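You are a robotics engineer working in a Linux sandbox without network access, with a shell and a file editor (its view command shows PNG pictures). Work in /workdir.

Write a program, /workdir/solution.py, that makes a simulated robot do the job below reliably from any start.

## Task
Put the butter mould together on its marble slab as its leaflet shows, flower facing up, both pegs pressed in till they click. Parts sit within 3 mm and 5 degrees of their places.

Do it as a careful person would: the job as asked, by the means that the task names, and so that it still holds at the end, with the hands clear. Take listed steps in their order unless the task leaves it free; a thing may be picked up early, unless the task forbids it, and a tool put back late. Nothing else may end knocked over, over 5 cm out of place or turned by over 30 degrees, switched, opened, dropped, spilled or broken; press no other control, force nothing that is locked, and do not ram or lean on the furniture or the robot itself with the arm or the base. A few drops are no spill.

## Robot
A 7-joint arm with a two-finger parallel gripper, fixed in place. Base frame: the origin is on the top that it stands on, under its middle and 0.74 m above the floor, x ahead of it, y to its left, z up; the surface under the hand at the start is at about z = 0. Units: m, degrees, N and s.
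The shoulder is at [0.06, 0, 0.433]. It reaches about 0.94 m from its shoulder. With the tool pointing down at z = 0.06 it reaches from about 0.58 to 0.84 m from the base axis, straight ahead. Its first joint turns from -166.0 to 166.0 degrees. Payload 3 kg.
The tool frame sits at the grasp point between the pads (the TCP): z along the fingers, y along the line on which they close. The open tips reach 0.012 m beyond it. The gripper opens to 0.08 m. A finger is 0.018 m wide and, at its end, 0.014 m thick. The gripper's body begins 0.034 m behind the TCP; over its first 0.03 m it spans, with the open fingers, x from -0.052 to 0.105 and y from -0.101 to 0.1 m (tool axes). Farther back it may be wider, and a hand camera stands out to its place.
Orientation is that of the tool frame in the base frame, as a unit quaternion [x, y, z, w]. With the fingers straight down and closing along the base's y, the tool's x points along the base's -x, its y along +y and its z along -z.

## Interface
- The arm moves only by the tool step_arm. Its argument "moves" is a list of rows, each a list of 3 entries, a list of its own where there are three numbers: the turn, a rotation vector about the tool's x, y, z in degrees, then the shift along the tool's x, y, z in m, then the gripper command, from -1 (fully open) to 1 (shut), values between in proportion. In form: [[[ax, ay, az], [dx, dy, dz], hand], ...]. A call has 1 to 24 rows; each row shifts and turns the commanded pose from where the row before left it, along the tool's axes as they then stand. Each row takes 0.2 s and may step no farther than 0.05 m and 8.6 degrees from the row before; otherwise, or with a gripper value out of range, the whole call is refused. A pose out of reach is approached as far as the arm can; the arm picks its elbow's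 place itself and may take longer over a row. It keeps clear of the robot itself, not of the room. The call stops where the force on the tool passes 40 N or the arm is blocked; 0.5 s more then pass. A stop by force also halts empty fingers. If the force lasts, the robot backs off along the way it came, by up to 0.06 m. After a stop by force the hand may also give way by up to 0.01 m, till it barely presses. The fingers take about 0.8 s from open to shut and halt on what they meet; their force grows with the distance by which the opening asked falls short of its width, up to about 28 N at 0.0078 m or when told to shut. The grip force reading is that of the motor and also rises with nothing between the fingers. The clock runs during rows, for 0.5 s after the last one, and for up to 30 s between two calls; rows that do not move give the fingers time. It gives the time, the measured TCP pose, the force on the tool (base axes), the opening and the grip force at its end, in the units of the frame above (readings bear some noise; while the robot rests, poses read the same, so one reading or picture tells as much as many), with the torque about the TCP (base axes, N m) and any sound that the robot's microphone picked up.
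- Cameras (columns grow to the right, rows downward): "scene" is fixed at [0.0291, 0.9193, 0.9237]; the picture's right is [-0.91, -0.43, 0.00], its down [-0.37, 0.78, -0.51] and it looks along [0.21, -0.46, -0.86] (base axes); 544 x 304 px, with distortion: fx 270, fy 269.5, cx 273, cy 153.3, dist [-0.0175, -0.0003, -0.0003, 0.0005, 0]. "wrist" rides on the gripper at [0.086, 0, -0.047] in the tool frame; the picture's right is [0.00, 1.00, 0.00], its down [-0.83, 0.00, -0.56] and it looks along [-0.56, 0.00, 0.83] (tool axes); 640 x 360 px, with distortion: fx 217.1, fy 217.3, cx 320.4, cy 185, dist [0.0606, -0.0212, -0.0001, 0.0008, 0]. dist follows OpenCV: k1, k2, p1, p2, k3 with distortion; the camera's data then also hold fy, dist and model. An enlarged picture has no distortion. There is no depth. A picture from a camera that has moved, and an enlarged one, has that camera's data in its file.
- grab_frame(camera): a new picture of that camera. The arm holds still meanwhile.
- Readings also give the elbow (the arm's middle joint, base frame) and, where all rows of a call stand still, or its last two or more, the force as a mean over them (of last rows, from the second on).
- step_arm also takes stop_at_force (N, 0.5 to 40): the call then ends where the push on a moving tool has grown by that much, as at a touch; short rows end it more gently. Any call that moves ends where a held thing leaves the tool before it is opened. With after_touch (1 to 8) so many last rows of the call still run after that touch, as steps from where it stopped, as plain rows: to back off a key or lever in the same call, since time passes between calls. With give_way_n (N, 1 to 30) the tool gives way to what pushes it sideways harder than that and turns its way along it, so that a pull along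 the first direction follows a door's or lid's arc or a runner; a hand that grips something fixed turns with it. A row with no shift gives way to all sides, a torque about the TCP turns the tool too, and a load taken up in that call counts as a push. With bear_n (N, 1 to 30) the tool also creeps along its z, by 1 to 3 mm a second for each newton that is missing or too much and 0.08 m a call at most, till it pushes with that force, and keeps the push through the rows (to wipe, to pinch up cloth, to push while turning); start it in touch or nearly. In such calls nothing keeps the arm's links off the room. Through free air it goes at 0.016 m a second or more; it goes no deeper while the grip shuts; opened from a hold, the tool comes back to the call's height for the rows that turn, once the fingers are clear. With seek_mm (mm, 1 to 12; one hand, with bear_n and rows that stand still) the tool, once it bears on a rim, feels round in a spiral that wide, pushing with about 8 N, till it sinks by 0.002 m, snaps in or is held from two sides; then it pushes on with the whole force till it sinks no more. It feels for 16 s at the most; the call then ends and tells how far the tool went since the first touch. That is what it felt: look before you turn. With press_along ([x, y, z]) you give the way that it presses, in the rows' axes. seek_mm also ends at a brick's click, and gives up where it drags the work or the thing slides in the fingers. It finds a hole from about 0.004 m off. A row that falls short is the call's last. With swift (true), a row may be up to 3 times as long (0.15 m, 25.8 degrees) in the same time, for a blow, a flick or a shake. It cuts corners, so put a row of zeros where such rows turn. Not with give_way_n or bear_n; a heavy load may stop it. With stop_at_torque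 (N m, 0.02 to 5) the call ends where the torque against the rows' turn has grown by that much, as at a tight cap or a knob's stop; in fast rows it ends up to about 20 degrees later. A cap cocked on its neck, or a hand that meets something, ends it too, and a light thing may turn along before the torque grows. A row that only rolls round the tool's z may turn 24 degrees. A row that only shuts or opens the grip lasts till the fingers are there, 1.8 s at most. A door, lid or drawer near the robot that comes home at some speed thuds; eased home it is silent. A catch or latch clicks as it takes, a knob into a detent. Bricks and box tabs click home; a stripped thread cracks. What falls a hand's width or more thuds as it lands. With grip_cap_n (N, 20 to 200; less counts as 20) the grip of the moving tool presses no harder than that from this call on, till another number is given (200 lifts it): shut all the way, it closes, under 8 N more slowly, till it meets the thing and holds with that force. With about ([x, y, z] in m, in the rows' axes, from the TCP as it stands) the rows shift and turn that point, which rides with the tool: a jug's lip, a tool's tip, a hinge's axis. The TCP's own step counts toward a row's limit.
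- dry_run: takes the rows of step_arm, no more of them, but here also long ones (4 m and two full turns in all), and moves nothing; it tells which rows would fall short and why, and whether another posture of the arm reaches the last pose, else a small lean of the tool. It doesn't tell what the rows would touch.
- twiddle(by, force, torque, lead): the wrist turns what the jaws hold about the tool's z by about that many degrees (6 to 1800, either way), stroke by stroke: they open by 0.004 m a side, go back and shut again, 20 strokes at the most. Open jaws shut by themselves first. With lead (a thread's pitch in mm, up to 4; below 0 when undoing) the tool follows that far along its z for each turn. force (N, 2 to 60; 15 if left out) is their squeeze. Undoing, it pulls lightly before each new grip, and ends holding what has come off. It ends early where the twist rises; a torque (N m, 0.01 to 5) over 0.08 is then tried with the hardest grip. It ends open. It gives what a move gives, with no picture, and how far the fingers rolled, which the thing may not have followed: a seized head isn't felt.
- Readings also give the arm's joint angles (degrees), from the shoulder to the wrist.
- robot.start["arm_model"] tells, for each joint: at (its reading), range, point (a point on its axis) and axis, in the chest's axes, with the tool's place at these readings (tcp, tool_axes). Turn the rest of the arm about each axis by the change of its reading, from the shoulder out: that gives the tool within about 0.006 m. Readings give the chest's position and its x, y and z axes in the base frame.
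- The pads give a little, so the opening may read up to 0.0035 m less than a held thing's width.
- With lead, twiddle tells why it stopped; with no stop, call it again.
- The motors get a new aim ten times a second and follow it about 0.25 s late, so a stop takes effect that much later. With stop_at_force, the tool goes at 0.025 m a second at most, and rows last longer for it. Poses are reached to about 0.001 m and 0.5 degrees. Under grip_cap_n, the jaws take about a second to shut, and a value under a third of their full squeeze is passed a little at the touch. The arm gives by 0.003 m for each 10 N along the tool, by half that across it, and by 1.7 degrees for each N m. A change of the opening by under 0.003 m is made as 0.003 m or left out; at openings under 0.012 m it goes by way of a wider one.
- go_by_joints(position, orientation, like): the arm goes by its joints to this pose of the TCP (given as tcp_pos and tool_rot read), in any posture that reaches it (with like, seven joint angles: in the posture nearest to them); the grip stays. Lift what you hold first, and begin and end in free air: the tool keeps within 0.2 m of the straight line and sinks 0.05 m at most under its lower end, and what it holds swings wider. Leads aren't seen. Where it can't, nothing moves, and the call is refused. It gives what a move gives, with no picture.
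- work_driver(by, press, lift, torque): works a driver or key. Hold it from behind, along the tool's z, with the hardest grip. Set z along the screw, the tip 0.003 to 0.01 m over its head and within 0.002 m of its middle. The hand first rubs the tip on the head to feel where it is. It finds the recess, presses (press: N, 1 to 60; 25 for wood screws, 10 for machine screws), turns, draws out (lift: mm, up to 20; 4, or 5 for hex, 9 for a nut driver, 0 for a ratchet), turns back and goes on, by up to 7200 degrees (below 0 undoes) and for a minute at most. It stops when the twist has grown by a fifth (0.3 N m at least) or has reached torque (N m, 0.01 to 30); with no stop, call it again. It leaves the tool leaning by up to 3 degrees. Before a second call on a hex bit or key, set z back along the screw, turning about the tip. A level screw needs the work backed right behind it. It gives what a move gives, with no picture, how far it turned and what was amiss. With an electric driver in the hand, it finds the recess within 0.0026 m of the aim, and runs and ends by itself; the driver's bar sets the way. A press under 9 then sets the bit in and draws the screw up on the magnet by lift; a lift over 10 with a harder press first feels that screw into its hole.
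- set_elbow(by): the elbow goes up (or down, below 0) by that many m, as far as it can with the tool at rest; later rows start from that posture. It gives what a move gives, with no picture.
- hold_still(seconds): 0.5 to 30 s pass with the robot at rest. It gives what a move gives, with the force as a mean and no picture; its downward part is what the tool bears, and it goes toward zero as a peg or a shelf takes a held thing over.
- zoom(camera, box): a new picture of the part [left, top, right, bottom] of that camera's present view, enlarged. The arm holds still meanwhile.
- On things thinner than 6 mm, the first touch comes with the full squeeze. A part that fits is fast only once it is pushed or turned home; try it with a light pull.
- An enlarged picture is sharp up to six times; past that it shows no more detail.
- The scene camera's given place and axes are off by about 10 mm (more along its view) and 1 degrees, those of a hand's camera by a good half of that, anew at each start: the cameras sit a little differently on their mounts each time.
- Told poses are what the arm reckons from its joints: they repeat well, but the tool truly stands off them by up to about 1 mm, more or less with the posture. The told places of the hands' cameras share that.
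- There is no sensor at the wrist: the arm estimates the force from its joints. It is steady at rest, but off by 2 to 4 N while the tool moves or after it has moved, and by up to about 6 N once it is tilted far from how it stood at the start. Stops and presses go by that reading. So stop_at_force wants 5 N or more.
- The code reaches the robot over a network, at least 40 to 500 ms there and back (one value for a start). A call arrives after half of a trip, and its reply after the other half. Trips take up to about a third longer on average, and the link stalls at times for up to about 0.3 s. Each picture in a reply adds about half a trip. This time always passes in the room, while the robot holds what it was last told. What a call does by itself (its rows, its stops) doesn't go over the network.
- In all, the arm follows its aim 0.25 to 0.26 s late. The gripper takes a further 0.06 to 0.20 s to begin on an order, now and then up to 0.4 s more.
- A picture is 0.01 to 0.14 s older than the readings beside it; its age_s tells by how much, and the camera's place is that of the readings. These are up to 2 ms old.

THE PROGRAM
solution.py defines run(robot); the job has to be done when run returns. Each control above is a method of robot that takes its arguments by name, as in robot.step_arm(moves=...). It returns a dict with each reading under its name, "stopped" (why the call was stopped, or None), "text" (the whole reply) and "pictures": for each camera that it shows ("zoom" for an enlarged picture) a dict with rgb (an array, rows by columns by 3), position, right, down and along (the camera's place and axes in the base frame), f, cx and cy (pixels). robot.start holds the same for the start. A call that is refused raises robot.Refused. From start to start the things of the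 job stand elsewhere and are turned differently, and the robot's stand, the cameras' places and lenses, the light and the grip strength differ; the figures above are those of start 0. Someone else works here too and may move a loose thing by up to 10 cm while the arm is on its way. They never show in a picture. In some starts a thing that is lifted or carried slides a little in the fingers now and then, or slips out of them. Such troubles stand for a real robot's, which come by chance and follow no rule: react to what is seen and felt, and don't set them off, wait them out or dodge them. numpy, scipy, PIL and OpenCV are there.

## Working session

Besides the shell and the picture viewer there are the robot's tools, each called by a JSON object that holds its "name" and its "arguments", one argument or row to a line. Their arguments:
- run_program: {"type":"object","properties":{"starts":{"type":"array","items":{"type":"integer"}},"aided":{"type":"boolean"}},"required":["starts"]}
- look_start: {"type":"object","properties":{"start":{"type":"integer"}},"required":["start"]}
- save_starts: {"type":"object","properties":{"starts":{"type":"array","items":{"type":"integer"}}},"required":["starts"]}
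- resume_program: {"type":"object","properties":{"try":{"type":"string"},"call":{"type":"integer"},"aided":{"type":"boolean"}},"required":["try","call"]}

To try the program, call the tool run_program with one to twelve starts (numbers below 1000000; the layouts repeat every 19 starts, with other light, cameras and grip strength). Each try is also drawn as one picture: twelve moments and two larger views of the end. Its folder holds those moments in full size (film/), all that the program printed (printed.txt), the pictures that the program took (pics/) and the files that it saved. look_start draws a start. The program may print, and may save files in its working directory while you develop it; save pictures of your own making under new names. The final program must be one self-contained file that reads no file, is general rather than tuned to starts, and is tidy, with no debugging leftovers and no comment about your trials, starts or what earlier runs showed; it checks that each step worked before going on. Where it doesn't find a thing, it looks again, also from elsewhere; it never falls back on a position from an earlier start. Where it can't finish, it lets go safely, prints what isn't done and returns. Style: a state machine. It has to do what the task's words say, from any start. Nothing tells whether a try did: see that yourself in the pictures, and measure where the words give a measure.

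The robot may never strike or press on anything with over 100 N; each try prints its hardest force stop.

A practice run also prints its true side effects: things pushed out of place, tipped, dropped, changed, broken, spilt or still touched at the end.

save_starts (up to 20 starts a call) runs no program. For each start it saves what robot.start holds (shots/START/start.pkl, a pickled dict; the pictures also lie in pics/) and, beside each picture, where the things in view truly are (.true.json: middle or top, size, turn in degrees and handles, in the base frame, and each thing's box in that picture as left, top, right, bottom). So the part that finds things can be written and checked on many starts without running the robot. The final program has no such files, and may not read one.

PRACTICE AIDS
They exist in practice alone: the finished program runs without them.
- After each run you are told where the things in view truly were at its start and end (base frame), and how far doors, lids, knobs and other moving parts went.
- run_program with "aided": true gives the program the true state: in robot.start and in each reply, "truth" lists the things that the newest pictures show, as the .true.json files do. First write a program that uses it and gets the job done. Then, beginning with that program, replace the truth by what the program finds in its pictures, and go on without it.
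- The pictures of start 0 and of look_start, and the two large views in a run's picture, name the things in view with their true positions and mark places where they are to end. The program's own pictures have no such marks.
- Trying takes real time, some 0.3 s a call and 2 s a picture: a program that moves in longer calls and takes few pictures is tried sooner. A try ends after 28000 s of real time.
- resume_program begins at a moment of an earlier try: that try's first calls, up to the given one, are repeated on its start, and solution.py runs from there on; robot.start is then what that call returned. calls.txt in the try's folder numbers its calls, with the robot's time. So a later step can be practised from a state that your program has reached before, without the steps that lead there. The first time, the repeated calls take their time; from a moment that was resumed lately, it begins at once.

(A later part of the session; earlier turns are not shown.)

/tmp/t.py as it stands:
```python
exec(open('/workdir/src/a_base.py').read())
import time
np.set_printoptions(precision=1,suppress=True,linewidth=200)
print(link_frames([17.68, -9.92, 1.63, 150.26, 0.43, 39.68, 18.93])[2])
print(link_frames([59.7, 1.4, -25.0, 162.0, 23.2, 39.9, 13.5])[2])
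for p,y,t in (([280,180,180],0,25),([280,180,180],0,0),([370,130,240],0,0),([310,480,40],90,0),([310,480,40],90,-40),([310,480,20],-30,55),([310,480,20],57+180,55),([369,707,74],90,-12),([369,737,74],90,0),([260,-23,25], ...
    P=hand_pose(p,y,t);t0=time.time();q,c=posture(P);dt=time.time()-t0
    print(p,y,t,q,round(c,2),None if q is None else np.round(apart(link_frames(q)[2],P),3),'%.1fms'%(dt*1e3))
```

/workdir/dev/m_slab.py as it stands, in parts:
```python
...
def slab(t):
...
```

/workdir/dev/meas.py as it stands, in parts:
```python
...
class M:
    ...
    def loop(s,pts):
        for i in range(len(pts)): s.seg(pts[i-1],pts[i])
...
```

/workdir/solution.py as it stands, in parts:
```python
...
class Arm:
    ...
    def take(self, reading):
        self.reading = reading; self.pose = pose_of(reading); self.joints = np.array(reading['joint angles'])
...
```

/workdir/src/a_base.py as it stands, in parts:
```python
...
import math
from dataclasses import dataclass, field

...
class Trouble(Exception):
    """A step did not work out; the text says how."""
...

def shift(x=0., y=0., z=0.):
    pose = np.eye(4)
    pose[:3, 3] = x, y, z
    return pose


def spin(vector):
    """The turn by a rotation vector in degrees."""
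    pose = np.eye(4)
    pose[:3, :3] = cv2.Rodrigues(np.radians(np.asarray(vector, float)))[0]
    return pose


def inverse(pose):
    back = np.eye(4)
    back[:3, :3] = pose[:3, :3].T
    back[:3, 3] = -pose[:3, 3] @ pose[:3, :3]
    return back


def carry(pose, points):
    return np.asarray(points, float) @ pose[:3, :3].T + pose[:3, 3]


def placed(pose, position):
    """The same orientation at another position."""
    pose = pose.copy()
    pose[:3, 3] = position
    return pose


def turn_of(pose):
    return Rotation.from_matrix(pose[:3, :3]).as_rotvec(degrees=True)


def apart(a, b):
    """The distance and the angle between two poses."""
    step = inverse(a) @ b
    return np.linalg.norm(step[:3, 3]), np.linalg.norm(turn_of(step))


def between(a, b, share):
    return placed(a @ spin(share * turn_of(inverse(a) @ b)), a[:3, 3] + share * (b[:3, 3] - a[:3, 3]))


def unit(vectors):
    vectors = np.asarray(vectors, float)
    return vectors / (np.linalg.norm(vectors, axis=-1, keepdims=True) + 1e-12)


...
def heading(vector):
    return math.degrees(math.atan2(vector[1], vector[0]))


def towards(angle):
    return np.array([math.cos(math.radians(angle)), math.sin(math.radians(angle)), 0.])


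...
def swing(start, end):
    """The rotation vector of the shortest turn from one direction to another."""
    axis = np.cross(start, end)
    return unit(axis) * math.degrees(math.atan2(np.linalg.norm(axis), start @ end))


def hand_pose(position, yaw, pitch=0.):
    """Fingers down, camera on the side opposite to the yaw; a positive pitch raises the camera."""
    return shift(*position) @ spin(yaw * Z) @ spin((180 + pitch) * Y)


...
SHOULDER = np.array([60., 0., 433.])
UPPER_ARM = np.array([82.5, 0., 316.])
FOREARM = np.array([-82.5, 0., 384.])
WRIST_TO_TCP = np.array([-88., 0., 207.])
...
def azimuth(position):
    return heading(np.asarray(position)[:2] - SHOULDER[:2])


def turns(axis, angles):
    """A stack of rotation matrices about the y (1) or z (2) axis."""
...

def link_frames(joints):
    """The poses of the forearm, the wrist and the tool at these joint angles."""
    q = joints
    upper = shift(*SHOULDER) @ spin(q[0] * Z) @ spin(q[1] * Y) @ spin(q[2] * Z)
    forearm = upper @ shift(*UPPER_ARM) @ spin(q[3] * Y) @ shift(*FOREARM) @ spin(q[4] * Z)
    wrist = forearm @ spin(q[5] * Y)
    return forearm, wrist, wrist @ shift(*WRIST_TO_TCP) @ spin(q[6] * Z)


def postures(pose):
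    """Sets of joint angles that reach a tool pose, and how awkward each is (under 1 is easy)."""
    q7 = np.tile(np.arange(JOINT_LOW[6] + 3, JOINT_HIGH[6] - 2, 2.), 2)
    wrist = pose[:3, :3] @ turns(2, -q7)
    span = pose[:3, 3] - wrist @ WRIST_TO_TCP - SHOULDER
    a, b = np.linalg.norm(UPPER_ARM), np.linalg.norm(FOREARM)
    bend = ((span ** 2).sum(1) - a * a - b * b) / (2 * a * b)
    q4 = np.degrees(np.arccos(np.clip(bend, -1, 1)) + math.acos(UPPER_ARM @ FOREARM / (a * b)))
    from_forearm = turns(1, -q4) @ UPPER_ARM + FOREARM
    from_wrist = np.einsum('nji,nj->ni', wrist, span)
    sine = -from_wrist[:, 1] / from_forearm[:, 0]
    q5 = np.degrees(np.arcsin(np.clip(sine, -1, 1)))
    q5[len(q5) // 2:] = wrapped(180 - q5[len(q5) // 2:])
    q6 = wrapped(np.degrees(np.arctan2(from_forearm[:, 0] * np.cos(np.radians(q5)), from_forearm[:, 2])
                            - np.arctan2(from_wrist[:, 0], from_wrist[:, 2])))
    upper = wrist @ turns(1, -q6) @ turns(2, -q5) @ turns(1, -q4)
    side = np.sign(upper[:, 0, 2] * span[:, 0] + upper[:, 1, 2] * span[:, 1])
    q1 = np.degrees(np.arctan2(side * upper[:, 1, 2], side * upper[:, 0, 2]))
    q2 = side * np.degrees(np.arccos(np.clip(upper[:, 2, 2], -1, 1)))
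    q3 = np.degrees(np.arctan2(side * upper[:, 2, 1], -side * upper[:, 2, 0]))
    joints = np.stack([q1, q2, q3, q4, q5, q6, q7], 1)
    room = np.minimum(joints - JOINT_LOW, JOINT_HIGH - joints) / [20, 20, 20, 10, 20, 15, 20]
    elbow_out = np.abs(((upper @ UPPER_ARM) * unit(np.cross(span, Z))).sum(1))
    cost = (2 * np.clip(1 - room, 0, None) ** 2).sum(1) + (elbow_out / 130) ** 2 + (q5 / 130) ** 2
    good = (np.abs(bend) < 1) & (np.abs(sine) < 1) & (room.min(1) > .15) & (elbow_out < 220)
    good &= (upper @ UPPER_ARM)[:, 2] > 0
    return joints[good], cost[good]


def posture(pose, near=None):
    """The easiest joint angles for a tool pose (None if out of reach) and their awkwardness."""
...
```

```bash
cd /workdir; python3 - <<'E'
s=open('src/a_base.py').read()
old=s[s.index('def link_frames(joints):'):s.index('def postures(pose):')]
new='''def link_frames(joints):
    """The poses of the forearm, the wrist and the tool for rows of joint angles."""
    def joint(number, axis):
        stack = np.tile(np.eye(4), (len(joints), 1, 1))
        stack[:, :3, :3] = turns(axis, joints[:, number])
        return stack

    upper = shift(*SHOULDER) @ joint(0, 2) @ joint(1, 1) @ joint(2, 2)
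    forearm = upper @ shift(*UPPER_ARM) @ joint(3, 1) @ shift(*FOREARM) @ joint(4, 2)
    wrist = forearm @ joint(5, 1)
    return forearm, wrist, wrist @ shift(*WRIST_TO_TCP) @ joint(6, 2)


'''
s=s.replace(old,new)
s=s.replace('''def shift(x=0., y=0., z=0.):''','''def shift(x=0., y=0., z=0.):''')
open('src/a_base.py','w').write(s)
E
cat > src/b_shapes.py <<'E'


# ---------------------------------------------------------------------------------------- boxes

@dataclass
class Boxes:
    """Boxes in space, each with a pose and three half sizes."""
    poses: np.ndarray
    halves: np.ndarray

    @staticmethod
    def around(corner_sets):
        low = np.array([corners.min(0) for corners in corner_sets])
        high = np.array([corners.max(0) for corners in corner_sets])
        return Boxes(np.array([shift(*middle) for middle in (low + high) / 2]), (high - low) / 2)

    def __add__(self, other):
        return Boxes(np.concatenate([self.poses, other.poses]), np.concatenate([self.halves, other.halves]))

    def moved(self, pose):
        return Boxes(pose @ self.poses, self.halves)

    def planes(self):
        normals = np.concatenate([self.poses[:, :3, :3], -self.poses[:, :3, :3]], 2).transpose(0, 2, 1)
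        depths = np.einsum('nkj,nj->nk', normals, self.poses[:, :3, 3]) + np.tile(self.halves, 2)
        return np.concatenate([normals, -depths[..., None]], 2)

    def clearance(self, carriers, others, limit=30.):
        """For each pose that carries these boxes, the gap to the other boxes, told up to a limit."""
        poses = carriers[:, None] @ self.poses
        extent = (np.abs(poses[..., :3, :3]) * self.halves[:, None]).sum(-1)
        other_extent = (np.abs(others.poses[:, :3, :3]) * others.halves[:, None]).sum(-1)
        near = np.ones(poses.shape[:2] + (len(others.poses),), bool)
        for axis in range(3):
            near &= (np.abs(poses[..., axis, 3, None] - others.poses[:, axis, 3])
                     < extent[..., axis, None] + other_extent[:, axis] + limit)
        carrier, own, other = np.nonzero(near)
        a, b = poses[carrier, own], others.poses[other]
        turn = a[:, :3, :3].transpose(0, 2, 1) @ b[:, :3, :3]
        offset = np.einsum('nji,nj->ni', a[:, :3, :3], b[:, :3, 3] - a[:, :3, 3])
        edges = turn.transpose(0, 2, 1)
        axes = np.concatenate([np.broadcast_to(np.eye(3), edges.shape), edges]
                              + [unit(np.cross(axis, edges) + 1e-6) for axis in (X, Y, Z)], 1)
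        gap = (np.abs(axes @ offset[..., None]) - np.abs(axes) @ self.halves[own, :, None]
               - np.abs(axes @ turn) @ others.halves[other, :, None])
        least = np.full(len(carriers), limit)
        np.minimum.at(least, carrier, gap[..., 0].max(1, initial=-np.inf))
        return least


def block(x, y, z, chamfer=0.):
    """The corners of a box with a chamfered top; x and y are half widths or spans."""
    x, y = (sorted(span) if np.ndim(span) else (-span, span) for span in (x, y))
    levels = (0, z[0]), (0, z[1] - chamfer), (chamfer, z[1])
    return np.array([(a, b, height) for inset, height in levels
                     for a in (x[0] + inset, x[1] - inset) for b in (y[0] + inset, y[1] - inset)], float)


def lathe(*profile, x=0., y=0.):
    """The corners of a round, convex body with this profile of (radius, height)."""
    return np.array([radius * towards(angle) + (x, y, height)
                     for radius, height in profile for angle in range(9, 360, 18)])


def mirrored(*bodies, axis=X):
    return [corners * (1 - flip * axis) for corners in bodies for flip in (0, 2)]


# --------------------------------------------------------------------------------------- shapes

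def grid(*spans):
    return np.array(list(itertools.product(*spans)), float)


def spaced(points, count):
    """An even choice of at most so many points."""
    return points[np.random.default_rng(0).permutation(len(points))[:count]]


class Shape:
    """A kind of thing: convex bodies, the lines drawn on them, and how it may be taken and put."""

    def __init__(self, name, colour, bodies, drawing=(), symmetry=2, pinches=(), hover=0., drops=(0.,)):
        self.name, self.colour, self.pinches, self.hover, self.drops = name, colour, pinches, hover, drops
        self.round = symmetry > 2
        self.symmetries = np.array([spin(360 / symmetry * i * Z) for i in range(symmetry)])
        self.corners = np.concatenate(bodies)
        self.boxes = Boxes.around(bodies)
        hulls = [ConvexHull(corners) for corners in bodies]
        self.planes = [np.unique(hull.equations.round(6), axis=0) for hull in hulls]
        self.size = np.ptp(self.corners, axis=0)
        self.sample_volume()
        self.sample_edges(hulls, drawing)

    def depth(self, points):
        """How far points are outside the shape; inside it is below 0."""
        return np.min([(points @ planes[:, :3].T + planes[:, 3]).max(-1) for planes in self.planes], 0)

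    def sample_volume(self):
        rind = max(4., self.size.max() / 25)
        low, high = self.corners.min(0) - 2.5 * rind, self.corners.max(0) + 2.5 * rind
        points = np.random.default_rng(0).uniform(low, high, (12000, 3))
        depth = self.depth(points)
        self.centre = (self.symmetries @ np.append(points[depth < 0].mean(0), 1)).mean(0)[:3]
        self.core = points[depth < -1][:100]
        self.rind = points[(depth > rind) & (depth < 2.5 * rind)][:140]

    def sample_edges(self, hulls, drawing):
        lines = [(loop[i - 1], loop[i], Z, Z) for loop in drawing for i in range(len(loop))]
        for hull in hulls:
            for face, neighbours in enumerate(hull.neighbors):
                for other in neighbours[neighbours > face]:
                    normals = hull.equations[[face, other], :3]
                    if normals[0] @ normals[1] < .9999:
                        ends = hull.points[np.intersect1d(hull.simplices[face], hull.simplices[other])]
                        lines.append((*ends, *normals))
        start, end, first, second = np.array(lines).transpose(1, 0, 2)
        self.pitch = max(.8, self.size.max() / 200)
        counts = np.maximum(1, np.linalg.norm(end - start, axis=1) / self.pitch).astype(int)
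        line = np.repeat(np.arange(len(lines)), counts)
        share = np.concatenate([(np.arange(count) + .5) / count for count in counts])
        points = start[line] + share[:, None] * (end - start)[line]
        along, first, second = unit(end - start)[line], first[line], second[line]
        fold = (first * second).sum(1)
        across = np.cross(along, first)
        buried = sum(self.depth(points + .15 * (a * first + b * across)) < 0
                     for a, b, _ in map(towards, np.arange(22.5, 360, 45)))
        keep = (buried < 8) & ((buried != 4) | (fold > .9))
        self.points, self.along, self.normals = points[keep], along[keep], np.stack([first, second], 1)[keep]
        self.sharp = ((fold < .9) | (fold > .9999))[keep]
        self.rank = np.arange(keep.sum()) * .618034 % 1

    @cached_property
    def stances(self):
        """The poses in which it rests on a level top at the origin, the upright one first."""
        planes = np.unique(ConvexHull(self.corners).equations.round(5), axis=0)
        ups, poses = [], []
        for plane in planes[planes[:, 2].argsort()]:
            up = -plane[:3]
            pose = spin(swing(up, Z) if up[2] > -.999 else 180 * X)
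            pose[:3, 3] = -(pose[:3, :3] @ self.centre) * (1, 1, 0) - plane[3] * Z
            under = carry(inverse(pose), [.4 * towards(angle) for angle in range(0, 360, 90)])
            alike = [abs(up[2] - other[2]) < .02 if self.round else (self.symmetries[:, :3, :3] @ up @ other).max() > .98
                     for other in ups]
            if (under @ planes[:, :3].T + planes[:, 3]).max() < .02 and not any(alike):
                ups.append(up)
                poses.append(pose)
        return poses


@dataclass
class Pinch:
    """A way of taking a part: the line on which the jaws close, the width there, the places for the TCP."""
    axis: np.ndarray
    width: float
    places: np.ndarray


def disc(radius, x, y, z):
    return lathe((radius, z), x=x, y=y)


def all_round(width, heights):
    return [Pinch(towards(angle), width, grid([0], [0], heights)) for angle in range(0, 180, 30)]


def both_ways(*values):
    return sorted({sign * value for value in values for sign in (1, -1)})


SLAB = Shape(
    'slab', 'white',
    [block(110, 65, (0, 16)), block(54.4, 27.5, (16, 20)), *mirrored(block(110, (40.3, 65), (16, 24), 1), axis=Y),
     *mirrored(block((100.4, 110), 40.3, (16, 24), 1), block((54.4, 100.4), 27.5, (16, 24), 1))],
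    mirrored(disc(4.4, 82, 0, 24)))
PRINT = Shape(
    'flower print', 'wood', [block(54, 27, (0, 14))],
    [disc(4.2, 0, 0, 14), *(disc(3.85, *11.1 * towards(angle)[:2], 14) for angle in range(0, 360, 45)),
     *(disc(3.6, x, y, 14) for x in both_ways(24.4, 32.9, 41.4) for y in (-5.75, 5.75)),
     grid((-49.7, 49.7), (-22.7, 22.7), [14])[[0, 1, 3, 2]]],
    pinches=[Pinch(Y, 54, grid(both_ways(0, 15, 30, 42), [0], (-3, 7, 14, 17.5, 19.5))),
             Pinch(Z, 14, grid(both_ways(0, 20, 42), both_ways(0, 15), [7]))],
    hover=20, drops=(0, 2))
LONG_BOARD = Shape(
    'long board', 'wood',
    [block(54.6, 6, (0, 78), 1),
     *mirrored(block((54.6, 65.4), (-2, 6), (0, 78)), block((65.4, 100), 6, (0, 68)),
               block((65.4, 72.6), 6, (68, 78), 1), block((91.4, 100), 6, (68, 78), 1))],
    symmetry=1,
    pinches=[Pinch(Y, 12, np.concatenate([grid(both_ways(0, 15, 30, 42), [0], (12, 66)),
                                          grid(both_ways(86), [0], (12, 39, 58))])),
             Pinch(Z, 78, grid(both_ways(0, 20, 40), both_ways(0, 8, 11), [39]))],
    hover=30)
SHORT_BOARD = Shape(
    'short board', 'wood', [block(31.5, 5, (0, 70), 1.2)],
    pinches=[Pinch(Y, 10, grid(both_ways(0, 10, 20), [0], (12, 35, 58, 64))),
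             Pinch(X, 63, grid([0], both_ways(0, 9, 12), (12, 35, 58))),
             Pinch(Z, 70, grid(both_ways(0, 20), both_ways(0, 9, 12), [35]))],
    hover=80)
YOKE = Shape(
    'yoke', 'wood', [block(53.75, 9, (12, 28)), *mirrored(block((40.2, 53.75), 9, (0, 12)))],
    [disc(4.5, 0, 0, 28)],
    pinches=[Pinch(Y, 18, grid(both_ways(0, 15, 30, 44), [0], (14, 22, 28, 31, 34))),
             Pinch(Z, 16, grid(both_ways(0, 24), both_ways(0, 5, 8), [20]))],
    hover=32, drops=(0, 3, 6))
PEG = Shape(
    'peg', 'wood',
    [lathe((2.5, 0), (4, 1.5), (4, 84)), lathe((9, 84), (9, 96)), lathe((9, 96), (10.5, 99), (10.5, 102.5), (8.5, 105))],
    symmetry=12, pinches=all_round(18, [89]), hover=94, drops=(9, 12, 16))
PLUNGER = Shape(
    'plunger', 'wood',
    [block(54, 27, (0, 12)), lathe((12, 12), (9, 29)), lathe((9, 29), (9, 56)),
     lathe((9, 56), (13, 65), (13, 88), (10, 92))],
    pinches=all_round(26, (76, 80)), hover=72)
TRAY = Shape('tray', 'blue', [block(115, 95, (0, 8))])
RAILS = Shape('rails', 'blue', mirrored(block(100, (7, 11), (0, 10)), axis=Y))
HOLDER = Shape('peg holder', 'blue', [lathe((8.5, 0), (8.5, 25))])
LEAFLET = Shape('leaflet', 'white', [np.concatenate([grid((-210, 210), (-96, 96), [0]), grid((-210, 210), [0], [265])])])
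LEAFLET.boxes = Boxes(np.array([shift(0, 48 * side, 132) @ spin(20 * side * X) for side in (1, -1)]),
                      np.array([(210, 3, 141)] * 2, float))

# The steps of the leaflet: the parts of each step and their places on the slab.
STEPS = [
    (PRINT, [shift(0, 0, 20)]),
    (LONG_BOARD, [half @ shift(0, 33.9, 16) for half in SLAB.symmetries]),
    (SHORT_BOARD, [half @ shift(60, 0, 24) @ spin(90 * Z) for half in SLAB.symmetries]),
    (YOKE, [half @ shift(82, 0, 72) @ spin(90 * Z) for half in SLAB.symmetries]),
    (PEG, [half @ shift(82, 0, 16) for half in SLAB.symmetries]),
    (PLUNGER, [shift(0, 0, 34)]),
]


@dataclass(eq=False)
class Thing:
    shape: Shape
    pose: np.ndarray

    @property
    def centre(self):
        return carry(self.pose, self.shape.centre)

    @property
    def boxes(self):
        return self.shape.boxes.moved(self.pose)
E
sed -i 's/^from dataclasses import dataclass, field/from dataclasses import dataclass\nfrom functools import cached_property/' src/a_base.py
cat src/a_base.py src/b_shapes.py > /tmp/t.py; cat >> /tmp/t.py <<'E'
import time
np.set_printoptions(precision=2,suppress=True)
for s in (SLAB,PRINT,LONG_BOARD,SHORT_BOARD,YOKE,PEG,PLUNGER,TRAY,LEAFLET):
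    print(s.name,len(s.points),s.sharp.sum(),s.centre,len(s.core),len(s.rind),[ (p[2,:3].round(2).tolist(),round(carry(p,s.centre)[2],1)) for p in s.stances])
E
time python3 /tmp/t.py
```

```text
slab 5002 5002 [-0.    0.   11.23] 100 140 [([0.0, 0.0, 1.0], np.float64(11.2)), ([1.0, 0.0, 0.0], np.float64(110.0)), ([0.0, -1.0, 0.0], np.float64(65.0)), ([0.0, 0.0, -1.0], np.float64(12.8))]
flower print 1656 1656 [-0.    0.    7.04] 100 140 [([0.0, 0.0, 1.0], np.float64(7.0)), ([1.0, 0.0, 0.0], np.float64(54.0)), ([0.0, 1.0, 0.0], np.float64(27.0)), ([0.0, 0.0, -1.0], np.float64(7.0))]
long board 2410 2410 [ 0.04  0.13 38.09] 100 140 [([0.0, 0.0, 1.0], np.float64(38.1)), ([1.0, 0.0, 0.0], np.float64(100.0)), ([0.0, -1.0, 0.0], np.float64(5.9)), ([0.0, 1.0, 0.0], np.float64(6.1)), ([-1.0, 0.0, 0.0], np.float64(100.0)), ([0.0, 0.0, -1.0], np.float64(39.9))]
short board 876 876 [-0.    0.   34.73] 100 140 [([0.0, 0.0, 1.0], np.float64(34.7)), ([1.0, 0.0, 0.0], np.float64(31.5)), ([0.0, -1.0, 0.0], np.float64(5.0)), ([0.0, 0.0, -1.0], np.float64(35.3))]
yoke 928 928 [ 0.    0.   17.82] 100 140 [([0.0, 0.0, 1.0], np.float64(17.8)), ([1.0, 0.0, 0.0], np.float64(53.8)), ([0.0, 1.0, 0.0], np.float64(9.0)), ([0.0, 0.0, -1.0], np.float64(10.2))]
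peg 3100 460 [ 0.    0.   72.31] 100 140 [([0.0, 0.0, 1.0], np.float64(72.3)), ([-0.59, 0.81, 0.07], np.float64(8.6)), ([0.0, 0.0, -1.0], np.float64(32.7))]
plunger 3328 1228 [ 0.    0.   20.88] 100 140 [([0.0, 0.0, 1.0], np.float64(20.9)), ([0.0, 0.98, -0.18], np.float64(24.9)), ([0.88, 0.0, -0.48], np.float64(43.3)), ([0.0, 0.0, -1.0], np.float64(71.1))]
tray 1484 1484 [0. 0. 4.] 100 140 [([0.0, 0.0, 1.0], np.float64(4.0)), ([1.0, 0.0, 0.0], np.float64(115.0)), ([0.0, 1.0, 0.0], np.float64(95.0)), ([0.0, 0.0, -1.0], np.float64(4.0))]
leaflet 1318 1318 [-0.   -0.   89.43] 100 140 [([0.0, 0.0, 1.0], np.float64(89.4)), ([1.0, 0.0, 0.0], np.float64(210.0)), ([-0.0, 0.94, -0.34], np.float64(59.8))]
real	0m1.532s
user	0m1.212s
sys	0m0.244s
```

```bash
cd /workdir; cat > src/c_arm.py <<'E'


# ------------------------------------------------------------------------------------------ arm

CAMERA_IN_TOOL = shift(86, 0, -47.7) @ spin(-34.2 * Y) @ spin(90 * Z)
FULL_OPENING = 80.
PALM = Boxes.around([block(30, 102, (-100, -34)), block((-52, 60), 30, (-100, -34)),
                     block((60, 105), 28, (-80, -34)), block(50, 50, (-160, -100))])
WRIST_BOXES = Boxes.around([block((-140, 55), 62, (-60, 60))])
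FOREARM_BOXES = Boxes.around([block(60, 125, (-260, 55))])
FIXED = Boxes.around([block(1500, 1500, (-50, 0)), block((-200, 150), (-120, 220), (70, 100)),
                      block((-95, 130), 75, (100, 240)), block((-10, 130), 70, (240, 500)),
                      block((-185, -115), (135, 205), (100, 1200))])


def fingers(opening):
    inner = opening / 2
    return Boxes.around(mirrored(block(9, (inner, inner + 14), (-8, 12)),
                                 block(10.5, (inner + 2, inner + 26), (-34, -8)), axis=Y))


def camera_pose(picture):
    pose = shift(*np.multiply(picture['position'], 1e3))
    pose[:3, :3] = Rotation.from_matrix(np.transpose([picture[axis] for axis in ('right', 'down', 'along')])).as_matrix()
    return pose


class Slipped(Trouble):
    """The part has left the fingers."""


class Arm:
    """Moves the tool and keeps track of the pose that it was last told to take."""

    def __init__(self, robot):
        self.robot, self.offset, self.command, self.loaded = robot, np.zeros(3), -1., False
        self.read(robot.start)
        self.aim = self.pose

    def read(self, reading):
        self.pose = shift(*np.multiply(reading['tcp_pos'], 1e3) + self.offset)
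        self.pose[:3, :3] = Rotation.from_quat(reading['tool_rot']).as_matrix()
        self.joints = np.array(reading['joint angles'], float)
        self.opening = reading['gripper_width'] * 1e3
        self.force = np.array(reading.get('mean force') or reading['force'], float)
        self.heard = str(reading.get('heard') or '')
        self.stopped = reading['stopped'] or next((key for key in reading if 'out of reach' in key), '')
        if self.stopped:
            self.aim = self.pose
        if self.loaded and ('left the tool' in self.stopped or self.opening < 5):
            self.loaded = False
            raise Slipped('the part slipped out of the fingers')

    def tie(self, tool):
        """Takes the pose that a picture tells for the tool as the frame of all readings."""
        change = tool[:3, 3] - self.pose[:3, 3]
        self.offset = self.offset + change
        self.pose, self.aim = shift(*change) @ self.pose, shift(*change) @ self.aim

    def rows(self, poses, pace, turn):
        rows, here = [], self.aim
        for goal in poses:
            start, (far, angle) = here, apart(here, goal)
            count = max(1, math.ceil(far / pace), math.ceil(angle / turn))
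            for i in range(count):
                there = between(start, goal, (i + 1) / count)
                step = inverse(here) @ there
                rows.append([turn_of(step).tolist(), (step[:3, 3] / 1e3).tolist(), self.command])
                here = there
        return rows

    def follow(self, poses, pace=45., **options):
        """Goes through these poses in straight lines; tells whether it got to the last."""
        rows = self.rows(poses, pace, 8.4)
        for first in range(0, len(rows), 24):
            self.read(self.robot.step_arm(moves=rows[first:first + 24], **options))
            if self.stopped:
                return False
        self.aim = poses[-1]
        if not options:
            self.aim = between(self.aim, self.pose, .3)
        return True

    def reaches(self, poses):
        """Whether the robot itself finds this way clear and in reach."""
        stride = math.ceil(len(poses) / 24)
        return 'fall short' not in self.robot.dry_run(moves=self.rows(poses[::-stride][::-1], 4000, 360))['text']

    def take_posture(self, joints):
        pose = self.aim
        try:
            self.read(self.robot.go_by_joints(
                position=((pose[:3, 3] - self.offset) / 1e3).tolist(),
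                orientation=Rotation.from_matrix(pose[:3, :3]).as_quat().tolist(), like=joints.tolist()))
        except self.robot.Refused:
            pass

    def set_jaws(self, opening):
        self.command = float(np.clip(1 - 2 * opening / FULL_OPENING, -1, 1))
        self.read(self.robot.step_arm(moves=[[[0, 0, 0], [0, 0, 0], self.command]]))

    def rest(self):
        self.read(self.robot.hold_still(seconds=.5))
E
cat > src/e_route.py <<'E'


# --------------------------------------------------------------------------------------- routes

MARGIN = 22.


def arm_clearance(joints, hand, obstacles):
    forearm, wrist, tool = link_frames(joints)
    return np.min([FOREARM_BOXES.clearance(forearm, obstacles), WRIST_BOXES.clearance(wrist, obstacles),
                   hand.clearance(tool, obstacles)], 0)


def lifted(pose, joints, hand, obstacles):
    """The lowest pose straight above this one at which the hand is well clear, with its posture."""
    poses = np.array([shift(z=rise) @ pose for rise in range(0, 170, 10)])
    room = hand.clearance(poses, obstacles, MARGIN + 2)
    best = pose, joints, room[0]
    for higher, gap in zip(poses[1:], room[1:]):
        joints, _ = posture(higher, joints)
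        if joints is None or best[2] > MARGIN:
            break
        if gap > best[2] + 1:
            best = higher, joints, gap
    return best[:2]


def raised(pose, joints, height):
    """An easy posture above a pose, with the TCP at least so high."""
    outward = towards(azimuth(pose[:3, 3]))
    choices = []
    for away in (0, 40, -40, 80, -80, 120, -120, 170):
        found, cost = posture(shift(*away * outward + max(0, height - pose[2, 3]) * Z) @ pose, joints)
        choices.append((cost + abs(away) / 80, found))
    cost, found = min(choices, key=lambda choice: choice[0])
    return joints if found is None else found


def route(start, joints, goal, hand, obstacles, pace):
    """The poses of a low, clear way from one pose of the tool to another, and the posture at its end."""
    first, last = posture(start, joints)[0], posture(goal)[0]
    if last is None:
        raise Trouble('a pose is out of reach')
    leave, first = lifted(start, joints if first is None else first, hand, obstacles)
    arrive, last = lifted(goal, last, hand, obstacles)
    for height in (0, 150, 190, 230, 280, 340, 420):
        up, down = raised(leave, first, height), raised(arrive, last, height)
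        middle = (up + down) / 2
        halfway = link_frames(middle[None])[2][0]
        drawn_in = placed(halfway, SHOULDER * (1, 1, 0) + 330 * towards(azimuth(halfway[:3, 3])) + height * Z)
        for vias in ([], [up, down], [up, raised(drawn_in, middle, height), down])[bool(height):1 + 2 * bool(height)]:
            legs = list(itertools.pairwise([first, *vias, last]))
            dense = np.concatenate([np.linspace(a, b, 2 + int(np.abs(b - a).max() / 2)) for a, b in legs])
            room = arm_clearance(dense, hand, obstacles)
            gone = np.cumsum(np.linalg.norm(np.diff(link_frames(dense)[2][:, :3, 3], axis=0, prepend=[leave[:3, 3]]), axis=1))
            needed = np.minimum(room[0] + .2 * gone, room[-1] + .2 * (gone[-1] - gone))
            if (room >= np.minimum(MARGIN, needed - 2)).all():
                return [leave, *(pose for a, b in legs for pose in leg_poses(a, b, pace)), goal], last
    raise Trouble('there is no clear way for the arm')


def leg_poses(start, end, pace):
    """The poses of the tool, a row apart, while the joints turn evenly from one posture to another."""
    poses = link_frames(np.linspace(start, end, 9))[2]
    effort = 8 * max(max(far / pace, angle / 8.4) for far, angle in map(apart, poses, poses[1:]))
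    return link_frames(np.linspace(start, end, 1 + math.ceil(effort * 1.05 - .2)))[2][1:]


def viewpoints(target, distances, hand, obstacles):
    """Poses from which the hand's camera sees a place from different sides, one for each distance."""
    chosen, sights = [], []
    for distance in distances:
        poses = []
        for yaw, pitch in itertools.product(range(0, 360, 30), (0, 15, 30)):
            camera = hand_pose((0, 0, 0), yaw, pitch) @ CAMERA_IN_TOOL
            poses.append(hand_pose(target - distance * camera[:3, 2] - camera[:3, 3], yaw, pitch))
        choices = []
        for pose, room in zip(poses, hand.clearance(np.array(poses), obstacles, 40)):
            joints, cost = posture(pose)
            if room >= 40 and cost < 2.5 and arm_clearance(joints[None], hand, obstacles)[0] > MARGIN:
                sight = np.append((pose @ CAMERA_IN_TOOL)[:3, 2], .35 * pose[:3, 1])
                novelty = min((np.linalg.norm(sight - other) for other in sights), default=0)
                choices.append((novelty - .15 * cost, joints[6], pose, sight))
        if choices:
            _, roll, pose, sight = max(choices, key=lambda choice: choice[0])
            chosen.append((roll, pose))
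            sights.append(sight)
    return [pose for _, pose in sorted(chosen, key=lambda choice: choice[0])]
E
cat > dev/collect.py <<'E'
import pickle
np.set_printoptions(precision=1,suppress=True,linewidth=200)
def run(robot):
    arm=Arm(robot); log=[]
    T={}
    for t in robot.start['truth'] if isinstance(robot.start['truth'],list) else robot.start['truth']['things']: T.setdefault(t['name'],[]).append(t)
    def shot(tag,box=None):
        arm.rest()
        r=robot.grab_frame(camera='wrist') if box is None else robot.zoom(camera='wrist',box=box)
        p=r['pictures']['wrist' if box is None else 'zoom']
        arm.tie(camera_pose(p)@inverse(CAMERA_IN_TOOL))
        log.append((tag,p,arm.opening,arm.joints))
        tr=r.get('truth') or []
        for t in tr if isinstance(tr,list) else tr['things']: T.setdefault(t['name'],[t])
    hand=PALM+fingers(80)
    obstacles=FIXED+Boxes.around([block((150,1200),1200,(0,265))])
    def go(goal):
        poses,q=route(arm.aim,arm.joints,goal,hand,obstacles,45)
        if not arm.reaches(poses): print('not reach',goal[:3,3]); return False
        ok=arm.follow(poses)
        dq=np.abs(arm.joints-posture(goal)[0]).max()
        if not ok or dq>25: print('go',ok,arm.stopped,goal[:3,3],arm.joints,q)
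        return ok
    arm.follow([placed(arm.aim,[*arm.aim[:2,3],380])])
    az=[-85,-55,-25,5,35,65]
    if azimuth(arm.aim[:3,3])>-10: az=az[::-1]
    for a in az:
        if go(hand_pose(SHOULDER*(1,1,0)+500*towards(a)+400*Z,a,25)): shot('sweep')
    def pose(t): return shift(t['centre'][0]*1e3,t['centre'][1]*1e3,0)@spin(t.get('yaw',0)*Z)
    obstacles=FIXED+LEAFLET.boxes.moved(pose(T['butter mould leaflet'][0]))
    tg=[('slab',pose(T['grooved marble slab'][0])[:3,3]+20*Z,(380,380,280,280)),('rack',pose(T['mould board rack'][0])[:3,3]+45*Z,(360,)*3),('tray',pose(T['mould parts board'][0])[:3,3]+45*Z,(360,)*3)]
    for n,p,d in tg[1:]: obstacles=obstacles+Boxes.around([block(150,150,(0,115))]).moved(shift(p[0],p[1],0))
    for n,p,d in tg:
        for v in viewpoints(p,d,hand,obstacles):
            if go(v):
                dist=np.linalg.norm((v@CAMERA_IN_TOOL)[:3,3]-p); h=217*(150 if n=='slab' else 185)/dist
                shot(n,[int(320-h*1.15),int(185-h),int(320+h*1.15),int(185+h)])
    print(len(log),[p['rgb'].shape for _,p,_,_ in log[6:8]],arm.offset)
    pickle.dump((log,T),open('survey.pkl','wb'))
E
cat src/a_base.py src/b_shapes.py src/c_arm.py src/e_route.py dev/collect.py > solution.py; python3 -c "
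from solution import *
print(CAMERA_IN_TOOL)
import time
hand=PALM+fingers(80)
obs=FIXED+LEAFLET.boxes.moved(shift(540,480,0)@spin(90*Z))
t=time.time();V=viewpoints(np.array([310,480,20.]),(380,380,280,280),hand,obs);print(time.time()-t)
for v in V: print(v[:3,3],heading(-v[:3,0]),posture(v))
for a,b in zip(V,V[1:]):
    t=time.time();P,q=route(a,posture(a)[0],b,hand,obs,45);print(len(P),time.time()-t,np.array(P)[:,:3,3].T)
"
```

```text
[[  0.   -0.8  -0.6  86. ]
 [  1.    0.    0.    0. ]
 [  0.   -0.6   0.8 -47.7]
 [  0.    0.    0.    1. ]]
0.16685128211975098
[373.8 590.5 286.6] -120.00000000000004 (array([  62. ,   29.7,   -0. ,   98.6,    0. ,   51.7, -178. ]), np.float64(2.6610904931072793e-07))
[371.8 444.3 203.9] 150.0 (array([ 57. ,  20.6,  -1.9, 128.8,   1.3,  30.6, -96. ]), np.float64(0.0007414509379452164))
[246.2 369.5 286.6] 59.99999999999999 (array([ 67.2,  -8.5,  -4.1, 152.8,  -1. ,  35.6,   4. ]), np.float64(0.0007155135339821415))
[248.2 515.7 203.9] -30.00000000000003 (array([ 74.1,  21.4,  -4. , 127.5,   2.8,  31.1,  98. ]), np.float64(0.00327312090009682))
14 0.016269683837890625 [[373.8 375.5 376.9 377.9 378.6 379.  379.1 378.8 378.1 377.1 375.7 374.  371.8 371.8]
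 [590.5 579.8 568.8 557.6 546.  534.1 521.9 509.5 496.9 484.  471.  457.7 444.3 444.3]
 [286.6 278.8 271.1 263.6 256.2 249.  242.  235.1 228.5 222.  215.8 209.7 203.9 203.9]]
14 0.022942066192626953 [[371.8 361.4 350.8 340.3 329.7 319.1 308.5 297.9 287.4 277.  266.6 256.4 246.2 246.2]
 [444.3 440.2 435.7 430.7 425.3 419.5 413.4 406.8 400.  392.8 385.3 377.5 369.5 369.5]
 [203.9 213.6 222.9 231.7 239.9 247.7 254.9 261.5 267.7 273.2 278.3 282.7 286.6 286.6]]
14 0.02355051040649414 [[246.2 248.1 249.8 251.1 252.1 252.8 253.2 253.2 252.9 252.2 251.2 249.9 248.2 248.2]
 [369.5 382.3 395.1 407.8 420.5 433.  445.4 457.7 469.8 481.7 493.3 504.6 515.7 515.7]
 [286.6 282.8 278.5 273.6 268.1 262.  255.3 248.1 240.3 232.  223.1 213.8 203.9 203.9]]
```

{"name": "run_program", "arguments": {
  "starts": [0,1,3,4],
  "aided": true
}}

```text
start 0: the program crashed; ended at 29 s after 25 calls; force stops 0; side effects: none; picture: runs/018_start0/film.png
truly, at the start (base frame, m): grooved marble slab middle [0.262, 0.477, 0.012], turned -96.0 degrees; long mould board middle [0.296, 0.751, 0.047], turned -97.0 degrees; short mould board middle [0.243, 0.813, 0.043], turned -97.0 degrees; walnut yoke middle [0.28, 0.18, 0.022], turned -90.0 degrees; long mould board middle [0.356, 0.744, 0.047], turned 83.0 degrees; short mould board middle [0.23, 0.704, 0.043], turned -97.0 degrees; walnut yoke middle [0.304, 0.099, 0.018], turned -160.0 degrees; carved flower print middle [0.26, 0.277, 0.015], turned -90.0 degrees; butter plunger middle [0.355, 0.277, 0.054], turned -90.0 degrees; boxwood peg middle [0.37, 0.18, 0.06], turned 180.0 degrees; boxwood peg middle [0.37, 0.13, 0.06], turned 180.0 degrees; teal swim shorts middle [0.545, 0.029, 0.031], its own corners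 (two of the hem, then the upper outer ends) [[0.502, 0.061, 0.001], [0.532, -0.051, 0.001], [0.578, -0.013, 0.004], [0.599, 0.022, 0.001]], the middle of its top edge [0.655, 0.006, 0.02], 24% lying open; butter mould leaflet middle [0.542, 0.503, 0.133], turned -93.0 degrees; mould parts board middle [0.31, 0.225, 0.017], turned -90.0 degrees
truly, at the end (base frame, m): grooved marble slab middle [0.262, 0.477, 0.012], turned -96.0 degrees; long mould board middle [0.296, 0.751, 0.047], turned -97.0 degrees; short mould board middle [0.243, 0.813, 0.043], turned -97.0 degrees; walnut yoke middle [0.28, 0.18, 0.022], turned -90.0 degrees; long mould board middle [0.356, 0.744, 0.047], turned 83.0 degrees; short mould board middle [0.23, 0.704, 0.043], turned -97.0 degrees; walnut yoke middle [0.304, 0.099, 0.018], turned -160.0 degrees; carved flower print middle [0.26, 0.277, 0.015], turned -90.0 degrees; butter plunger middle [0.355, 0.277, 0.054], turned -90.0 degrees; boxwood peg middle [0.37, 0.18, 0.06], turned 180.0 degrees; boxwood peg middle [0.37, 0.13, 0.06], turned 180.0 degrees
go True  [ 346.8 -409.6  400. ] [-22.5  10.6 -34.5 109.1   4.8  87.4  -4.5] [-55.    8.8   0.  109.2   0.   86.9   0. ]
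go True  [ 103.6 -498.1  400. ] [-37.3  13.2 -51.2 109.3   8.2  87.6  -7.1] [-85.    8.8   0.  109.2   0.   86.9   0. ]
Traceback (most recent call last):
  File "solution.py", line 646, in run
    tg=[('slab',pose(T['grooved marble slab'][0])[:3,3]+20*Z,(380,380,280,280)),('rack',pose(T['mould board rack'][0])[:3,3]+45*Z,(360,)*3),('tray',pose(T['mould parts board'][0])[:3,3]+45*Z,(360,)*3)]
                                                                                             ~^^^^^^^^^^^^^^^^^^^^
KeyError: 'mould board rack'

start 1: the program crashed; ended at 31 s after 25 calls; force stops 0; side effects: none; picture: runs/018_start1/film.png
truly, at the start (base frame, m): grooved marble slab middle [0.253, 0.133, 0.012], turned -87.0 degrees; long mould board middle [0.242, 0.396, 0.047], turned -92.0 degrees; short mould board middle [0.184, 0.453, 0.043], turned -92.0 degrees; walnut yoke middle [0.219, -0.163, 0.022], turned -90.0 degrees; long mould board middle [0.302, 0.395, 0.047], turned 88.0 degrees; short mould board middle [0.181, 0.343, 0.043], turned -92.0 degrees; walnut yoke middle [0.219, -0.213, 0.022], turned -90.0 degrees; carved flower print middle [0.199, -0.066, 0.015], turned -90.0 degrees; butter plunger middle [0.294, -0.066, 0.054], turned -90.0 degrees; boxwood peg middle [0.309, -0.163, 0.06], turned -180.0 degrees; boxwood peg middle [0.309, -0.213, 0.06], turned -180.0 degrees; mould board rack middle [0.242, 0.396, 0.009], turned -92.0 degrees; butter mould leaflet middle [0.486, 0.121, 0.133], turned -89.0 degrees
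truly, at the end (base frame, m): grooved marble slab middle [0.253, 0.133, 0.012], turned -87.0 degrees; long mould board middle [0.242, 0.396, 0.047], turned -92.0 degrees; short mould board middle [0.184, 0.453, 0.043], turned -92.0 degrees; walnut yoke middle [0.219, -0.163, 0.022], turned -90.0 degrees; long mould board middle [0.302, 0.395, 0.047], turned 88.0 degrees; short mould board middle [0.181, 0.343, 0.043], turned -92.0 degrees; walnut yoke middle [0.219, -0.213, 0.022], turned -90.0 degrees; carved flower print middle [0.199, -0.066, 0.015], turned -90.0 degrees; butter plunger middle [0.294, -0.066, 0.054], turned -90.0 degrees; boxwood peg middle [0.309, -0.163, 0.06], turned -180.0 degrees; boxwood peg middle [0.309, -0.213, 0.06], turned -180.0 degrees
go True  [558.1  43.6 400. ] [ 33.6  10.2 -30.2 109.2   4.   87.2  -3.5] [  5.    8.8  -0.  109.2   0.   86.9   0. ]
go True  [ 513.2 -211.3  400. ] [ 18.   12.  -45.8 109.5   6.9  87.1  -6.1] [-25.    8.8  -0.  109.2   0.   86.9   0. ]
go True  [ 346.8 -409.6  400. ] [ -0.6  15.9 -59.  109.3  10.9  88.   -9.5] [-55.    8.8   0.  109.2   0.   86.9   0. ]
go True  [ 103.6 -498.1  400. ] [-23.   21.4 -68.8 108.6  15.5  89.5 -13.6] [-85.    8.8   0.  109.2   0.   86.9   0. ]
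Traceback (most recent call last):
  File "solution.py", line 646, in run
    tg=[('slab',pose(T['grooved marble slab'][0])[:3,3]+20*Z,(380,380,280,280)),('rack',pose(T['mould board rack'][0])[:3,3]+45*Z,(360,)*3),('tray',pose(T['mould parts board'][0])[:3,3]+45*Z,(360,)*3)]
                                                                                                                                                         ~^^^^^^^^^^^^^^^^^^^^^
KeyError: 'mould parts board'

start 3: the program ran to its end; ended at 84 s after 67 calls; force stops 0; side effects: none; picture: runs/018_start3/film.png
truly, at the start (base frame, m): grooved marble slab middle [0.325, -0.078, 0.012], turned -128.0 degrees; long mould board middle [0.54, 0.101, 0.047], turned -134.0 degrees; short mould board middle [0.536, 0.183, 0.043], turned -134.0 degrees; walnut yoke middle [0.113, -0.283, 0.022], turned -135.0 degrees; long mould board middle [0.583, 0.059, 0.047], turned 46.0 degrees; short mould board middle [0.459, 0.104, 0.043], turned -134.0 degrees; walnut yoke middle [0.078, -0.318, 0.022], turned -135.0 degrees; carved flower print middle [0.168, -0.2, 0.015], turned -135.0 degrees; butter plunger middle [0.235, -0.267, 0.054], turned -135.0 degrees; boxwood peg middle [0.177, -0.346, 0.06], turned 135.0 degrees; boxwood peg middle [0.141, -0.382, 0.06], turned 135.0 degrees; butter mould leaflet middle [0.49, -0.269, 0.133], turned -138.0 degrees; mould parts board middle [0.166, -0.272, 0.017], turned -135.0 degrees; teal swim shorts middle [0.194, -0.577, 0.031], its own corners (two of the hem, then the upper outer ends) [[0.186, -0.524, 0.001], [0.128, -0.624, 0.001], [0.188, -0.63, 0.004], [0.227, -0.62, 0.001]], the middle of its top edge [0.255, -0.671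, 0.02], 24% lying open
truly, at the end (base frame, m): grooved marble slab middle [0.325, -0.078, 0.012], turned -128.0 degrees; long mould board middle [0.54, 0.101, 0.047], turned -134.0 degrees; short mould board middle [0.536, 0.183, 0.043], turned -134.0 degrees; walnut yoke middle [0.113, -0.283, 0.022], turned -135.0 degrees; long mould board middle [0.583, 0.059, 0.047], turned 46.0 degrees; short mould board middle [0.459, 0.104, 0.043], turned -134.0 degrees; walnut yoke middle [0.078, -0.318, 0.022], turned -135.0 degrees; carved flower print middle [0.168, -0.2, 0.015], turned -135.0 degrees; butter plunger middle [0.235, -0.267, 0.054], turned -135.0 degrees; boxwood peg middle [0.177, -0.346, 0.06], turned 135.0 degrees; boxwood peg middle [0.141, -0.382, 0.06], turned 135.0 degrees; mould parts board middle [0.166, -0.272, 0.017], turned -135.0 degrees; butter mould leaflet middle [0.49, -0.269, 0.133], turned -138.0 degrees
go True  [469.6 286.8 400. ] [  2.7  10.7  34.2 109.1  -4.9  86.9   4.1] [ 35.    8.8   0.  109.2   0.   86.9   0. ]
go True  [271.3 453.2 400. ] [ 18.1  13.9  50.3 108.7  -8.5  87.8   7.6] [ 65.    8.8  -0.  109.2   0.   86.9   0. ]
go True  [396.4 -78.  203.9] [ -27.9   -2.9   15.6  165.7    2.7   17.  -194.8] [  19.6   -3.8  -34.6  165.9   -7.3   17.4 -188. ]
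go True  [598.2   0.2 295. ] [ -31.1   11.1   31.3  128.2   -8.6   42.8 -113.9] [   0.2    9.1   -0.2  128.8    0.    42.1 -120. ]
go True  [439.2  42.8 295. ] [-25.3 -17.7  34.1 157.8  16.6  38.1 -35.7] [  5.1 -15.1   1.4 158.2   0.6  36.9 -24. ]
go True  [481.8 201.8 295. ] [-39.3  -2.7  65.  142.4   4.   39.   82.8] [ 42.3  -1.3 -16.7 142.7  -0.6  38.6  86. ]
16 [(358, 640, 3), (358, 640, 3)] [-0.9  0.2  0.4]

start 4: the program crashed; ended at 23 s after 25 calls; force stops 0; side effects: none; picture: runs/018_start4/film.png
truly, at the start (base frame, m): grooved marble slab middle [0.365, -0.059, 0.012], turned 146.0 degrees; long mould board middle [0.527, 0.088, 0.047], turned -135.0 degrees; short mould board middle [0.523, 0.17, 0.043], turned -135.0 degrees; walnut yoke middle [0.113, -0.272, 0.022], turned -132.0 degrees; long mould board middle [0.569, 0.046, 0.047], turned 45.0 degrees; short mould board middle [0.445, 0.092, 0.043], turned -135.0 degrees; walnut yoke middle [0.08, -0.309, 0.022], turned -132.0 degrees; carved flower print middle [0.163, -0.187, 0.015], turned -132.0 degrees; butter plunger middle [0.234, -0.25, 0.054], turned -132.0 degrees; boxwood peg middle [0.18, -0.332, 0.06], turned 138.0 degrees; boxwood peg middle [0.147, -0.37, 0.06], turned 138.0 degrees; mould board rack middle [0.527, 0.088, 0.009], turned -135.0 degrees; butter mould leaflet middle [0.542, -0.225, 0.133], turned -136.0 degrees
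truly, at the end (base frame, m): grooved marble slab middle [0.365, -0.059, 0.012], turned 146.0 degrees; long mould board middle [0.527, 0.088, 0.047], turned -135.0 degrees; short mould board middle [0.523, 0.17, 0.043], turned -135.0 degrees; walnut yoke middle [0.113, -0.272, 0.022], turned -132.0 degrees; long mould board middle [0.569, 0.046, 0.047], turned 45.0 degrees; short mould board middle [0.445, 0.092, 0.043], turned -135.0 degrees; walnut yoke middle [0.08, -0.309, 0.022], turned -132.0 degrees; carved flower print middle [0.163, -0.187, 0.015], turned -132.0 degrees; butter plunger middle [0.234, -0.25, 0.054], turned -132.0 degrees; boxwood peg middle [0.18, -0.332, 0.06], turned 138.0 degrees; boxwood peg middle [0.147, -0.37, 0.06], turned 138.0 degrees; teal swim shorts middle [0.194, -0.577, 0.031], its own corners (two of the hem, then the upper outer ends) [[0.186, -0.524, 0.001], [0.128, -0.624, 0.001], [0.188, -0.63, 0.004], [0.227, -0.62, 0.001]], the middle of its top edge [0.255, -0.671, 0.02], 24% lying open
go True  [271.3 453.2 400. ] [ 40.2   9.8  26.2 109.2  -3.4  87.1   2.8] [ 65.    8.8  -0.  109.2   0.   86.9   0. ]
go True  [ 346.8 -409.6  400. ] [-25.5  10.3 -31.2 109.    4.1  87.2  -3.7] [-55.    8.8   0.  109.2   0.   86.9   0. ]
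go True  [ 103.6 -498.1  400. ] [-42.7  12.3 -45.2 109.1   7.1  87.4  -6.2] [-85.    8.8   0.  109.2   0.   86.9   0. ]
Traceback (most recent call last):
  File "solution.py", line 646, in run
    tg=[('slab',pose(T['grooved marble slab'][0])[:3,3]+20*Z,(380,380,280,280)),('rack',pose(T['mould board rack'][0])[:3,3]+45*Z,(360,)*3),('tray',pose(T['mould parts board'][0])[:3,3]+45*Z,(360,)*3)]
                                                                                                                                                         ~^^^^^^^^^^^^^^^^^^^^^
KeyError: 'mould parts board'
```

```bash
cd /workdir; python3 - <<'E'
s=open('dev/collect.py').read()
s=s.replace("pose(T['mould board rack'][0])[:3,3]","pose(T['long mould board'][0])[:3,3]").replace("pose(T['mould parts board'][0])[:3,3]","np.mean([pose(t)[:3,3] for n in ('walnut yoke','carved flower print','butter plunger') for t in T[n][:1]],0)")
s=s.replace("T['butter mould leaflet'][0]","T.get('butter mould leaflet',[dict(centre=[.535,.38],yaw=-90)])[0]").replace("if not ok or dq>25:","if not ok:")
open('dev/collect.py','w').write(s)
E
cat src/a_base.py src/b_shapes.py src/c_arm.py src/e_route.py dev/collect.py > solution.py
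```

```text
(no output)
```

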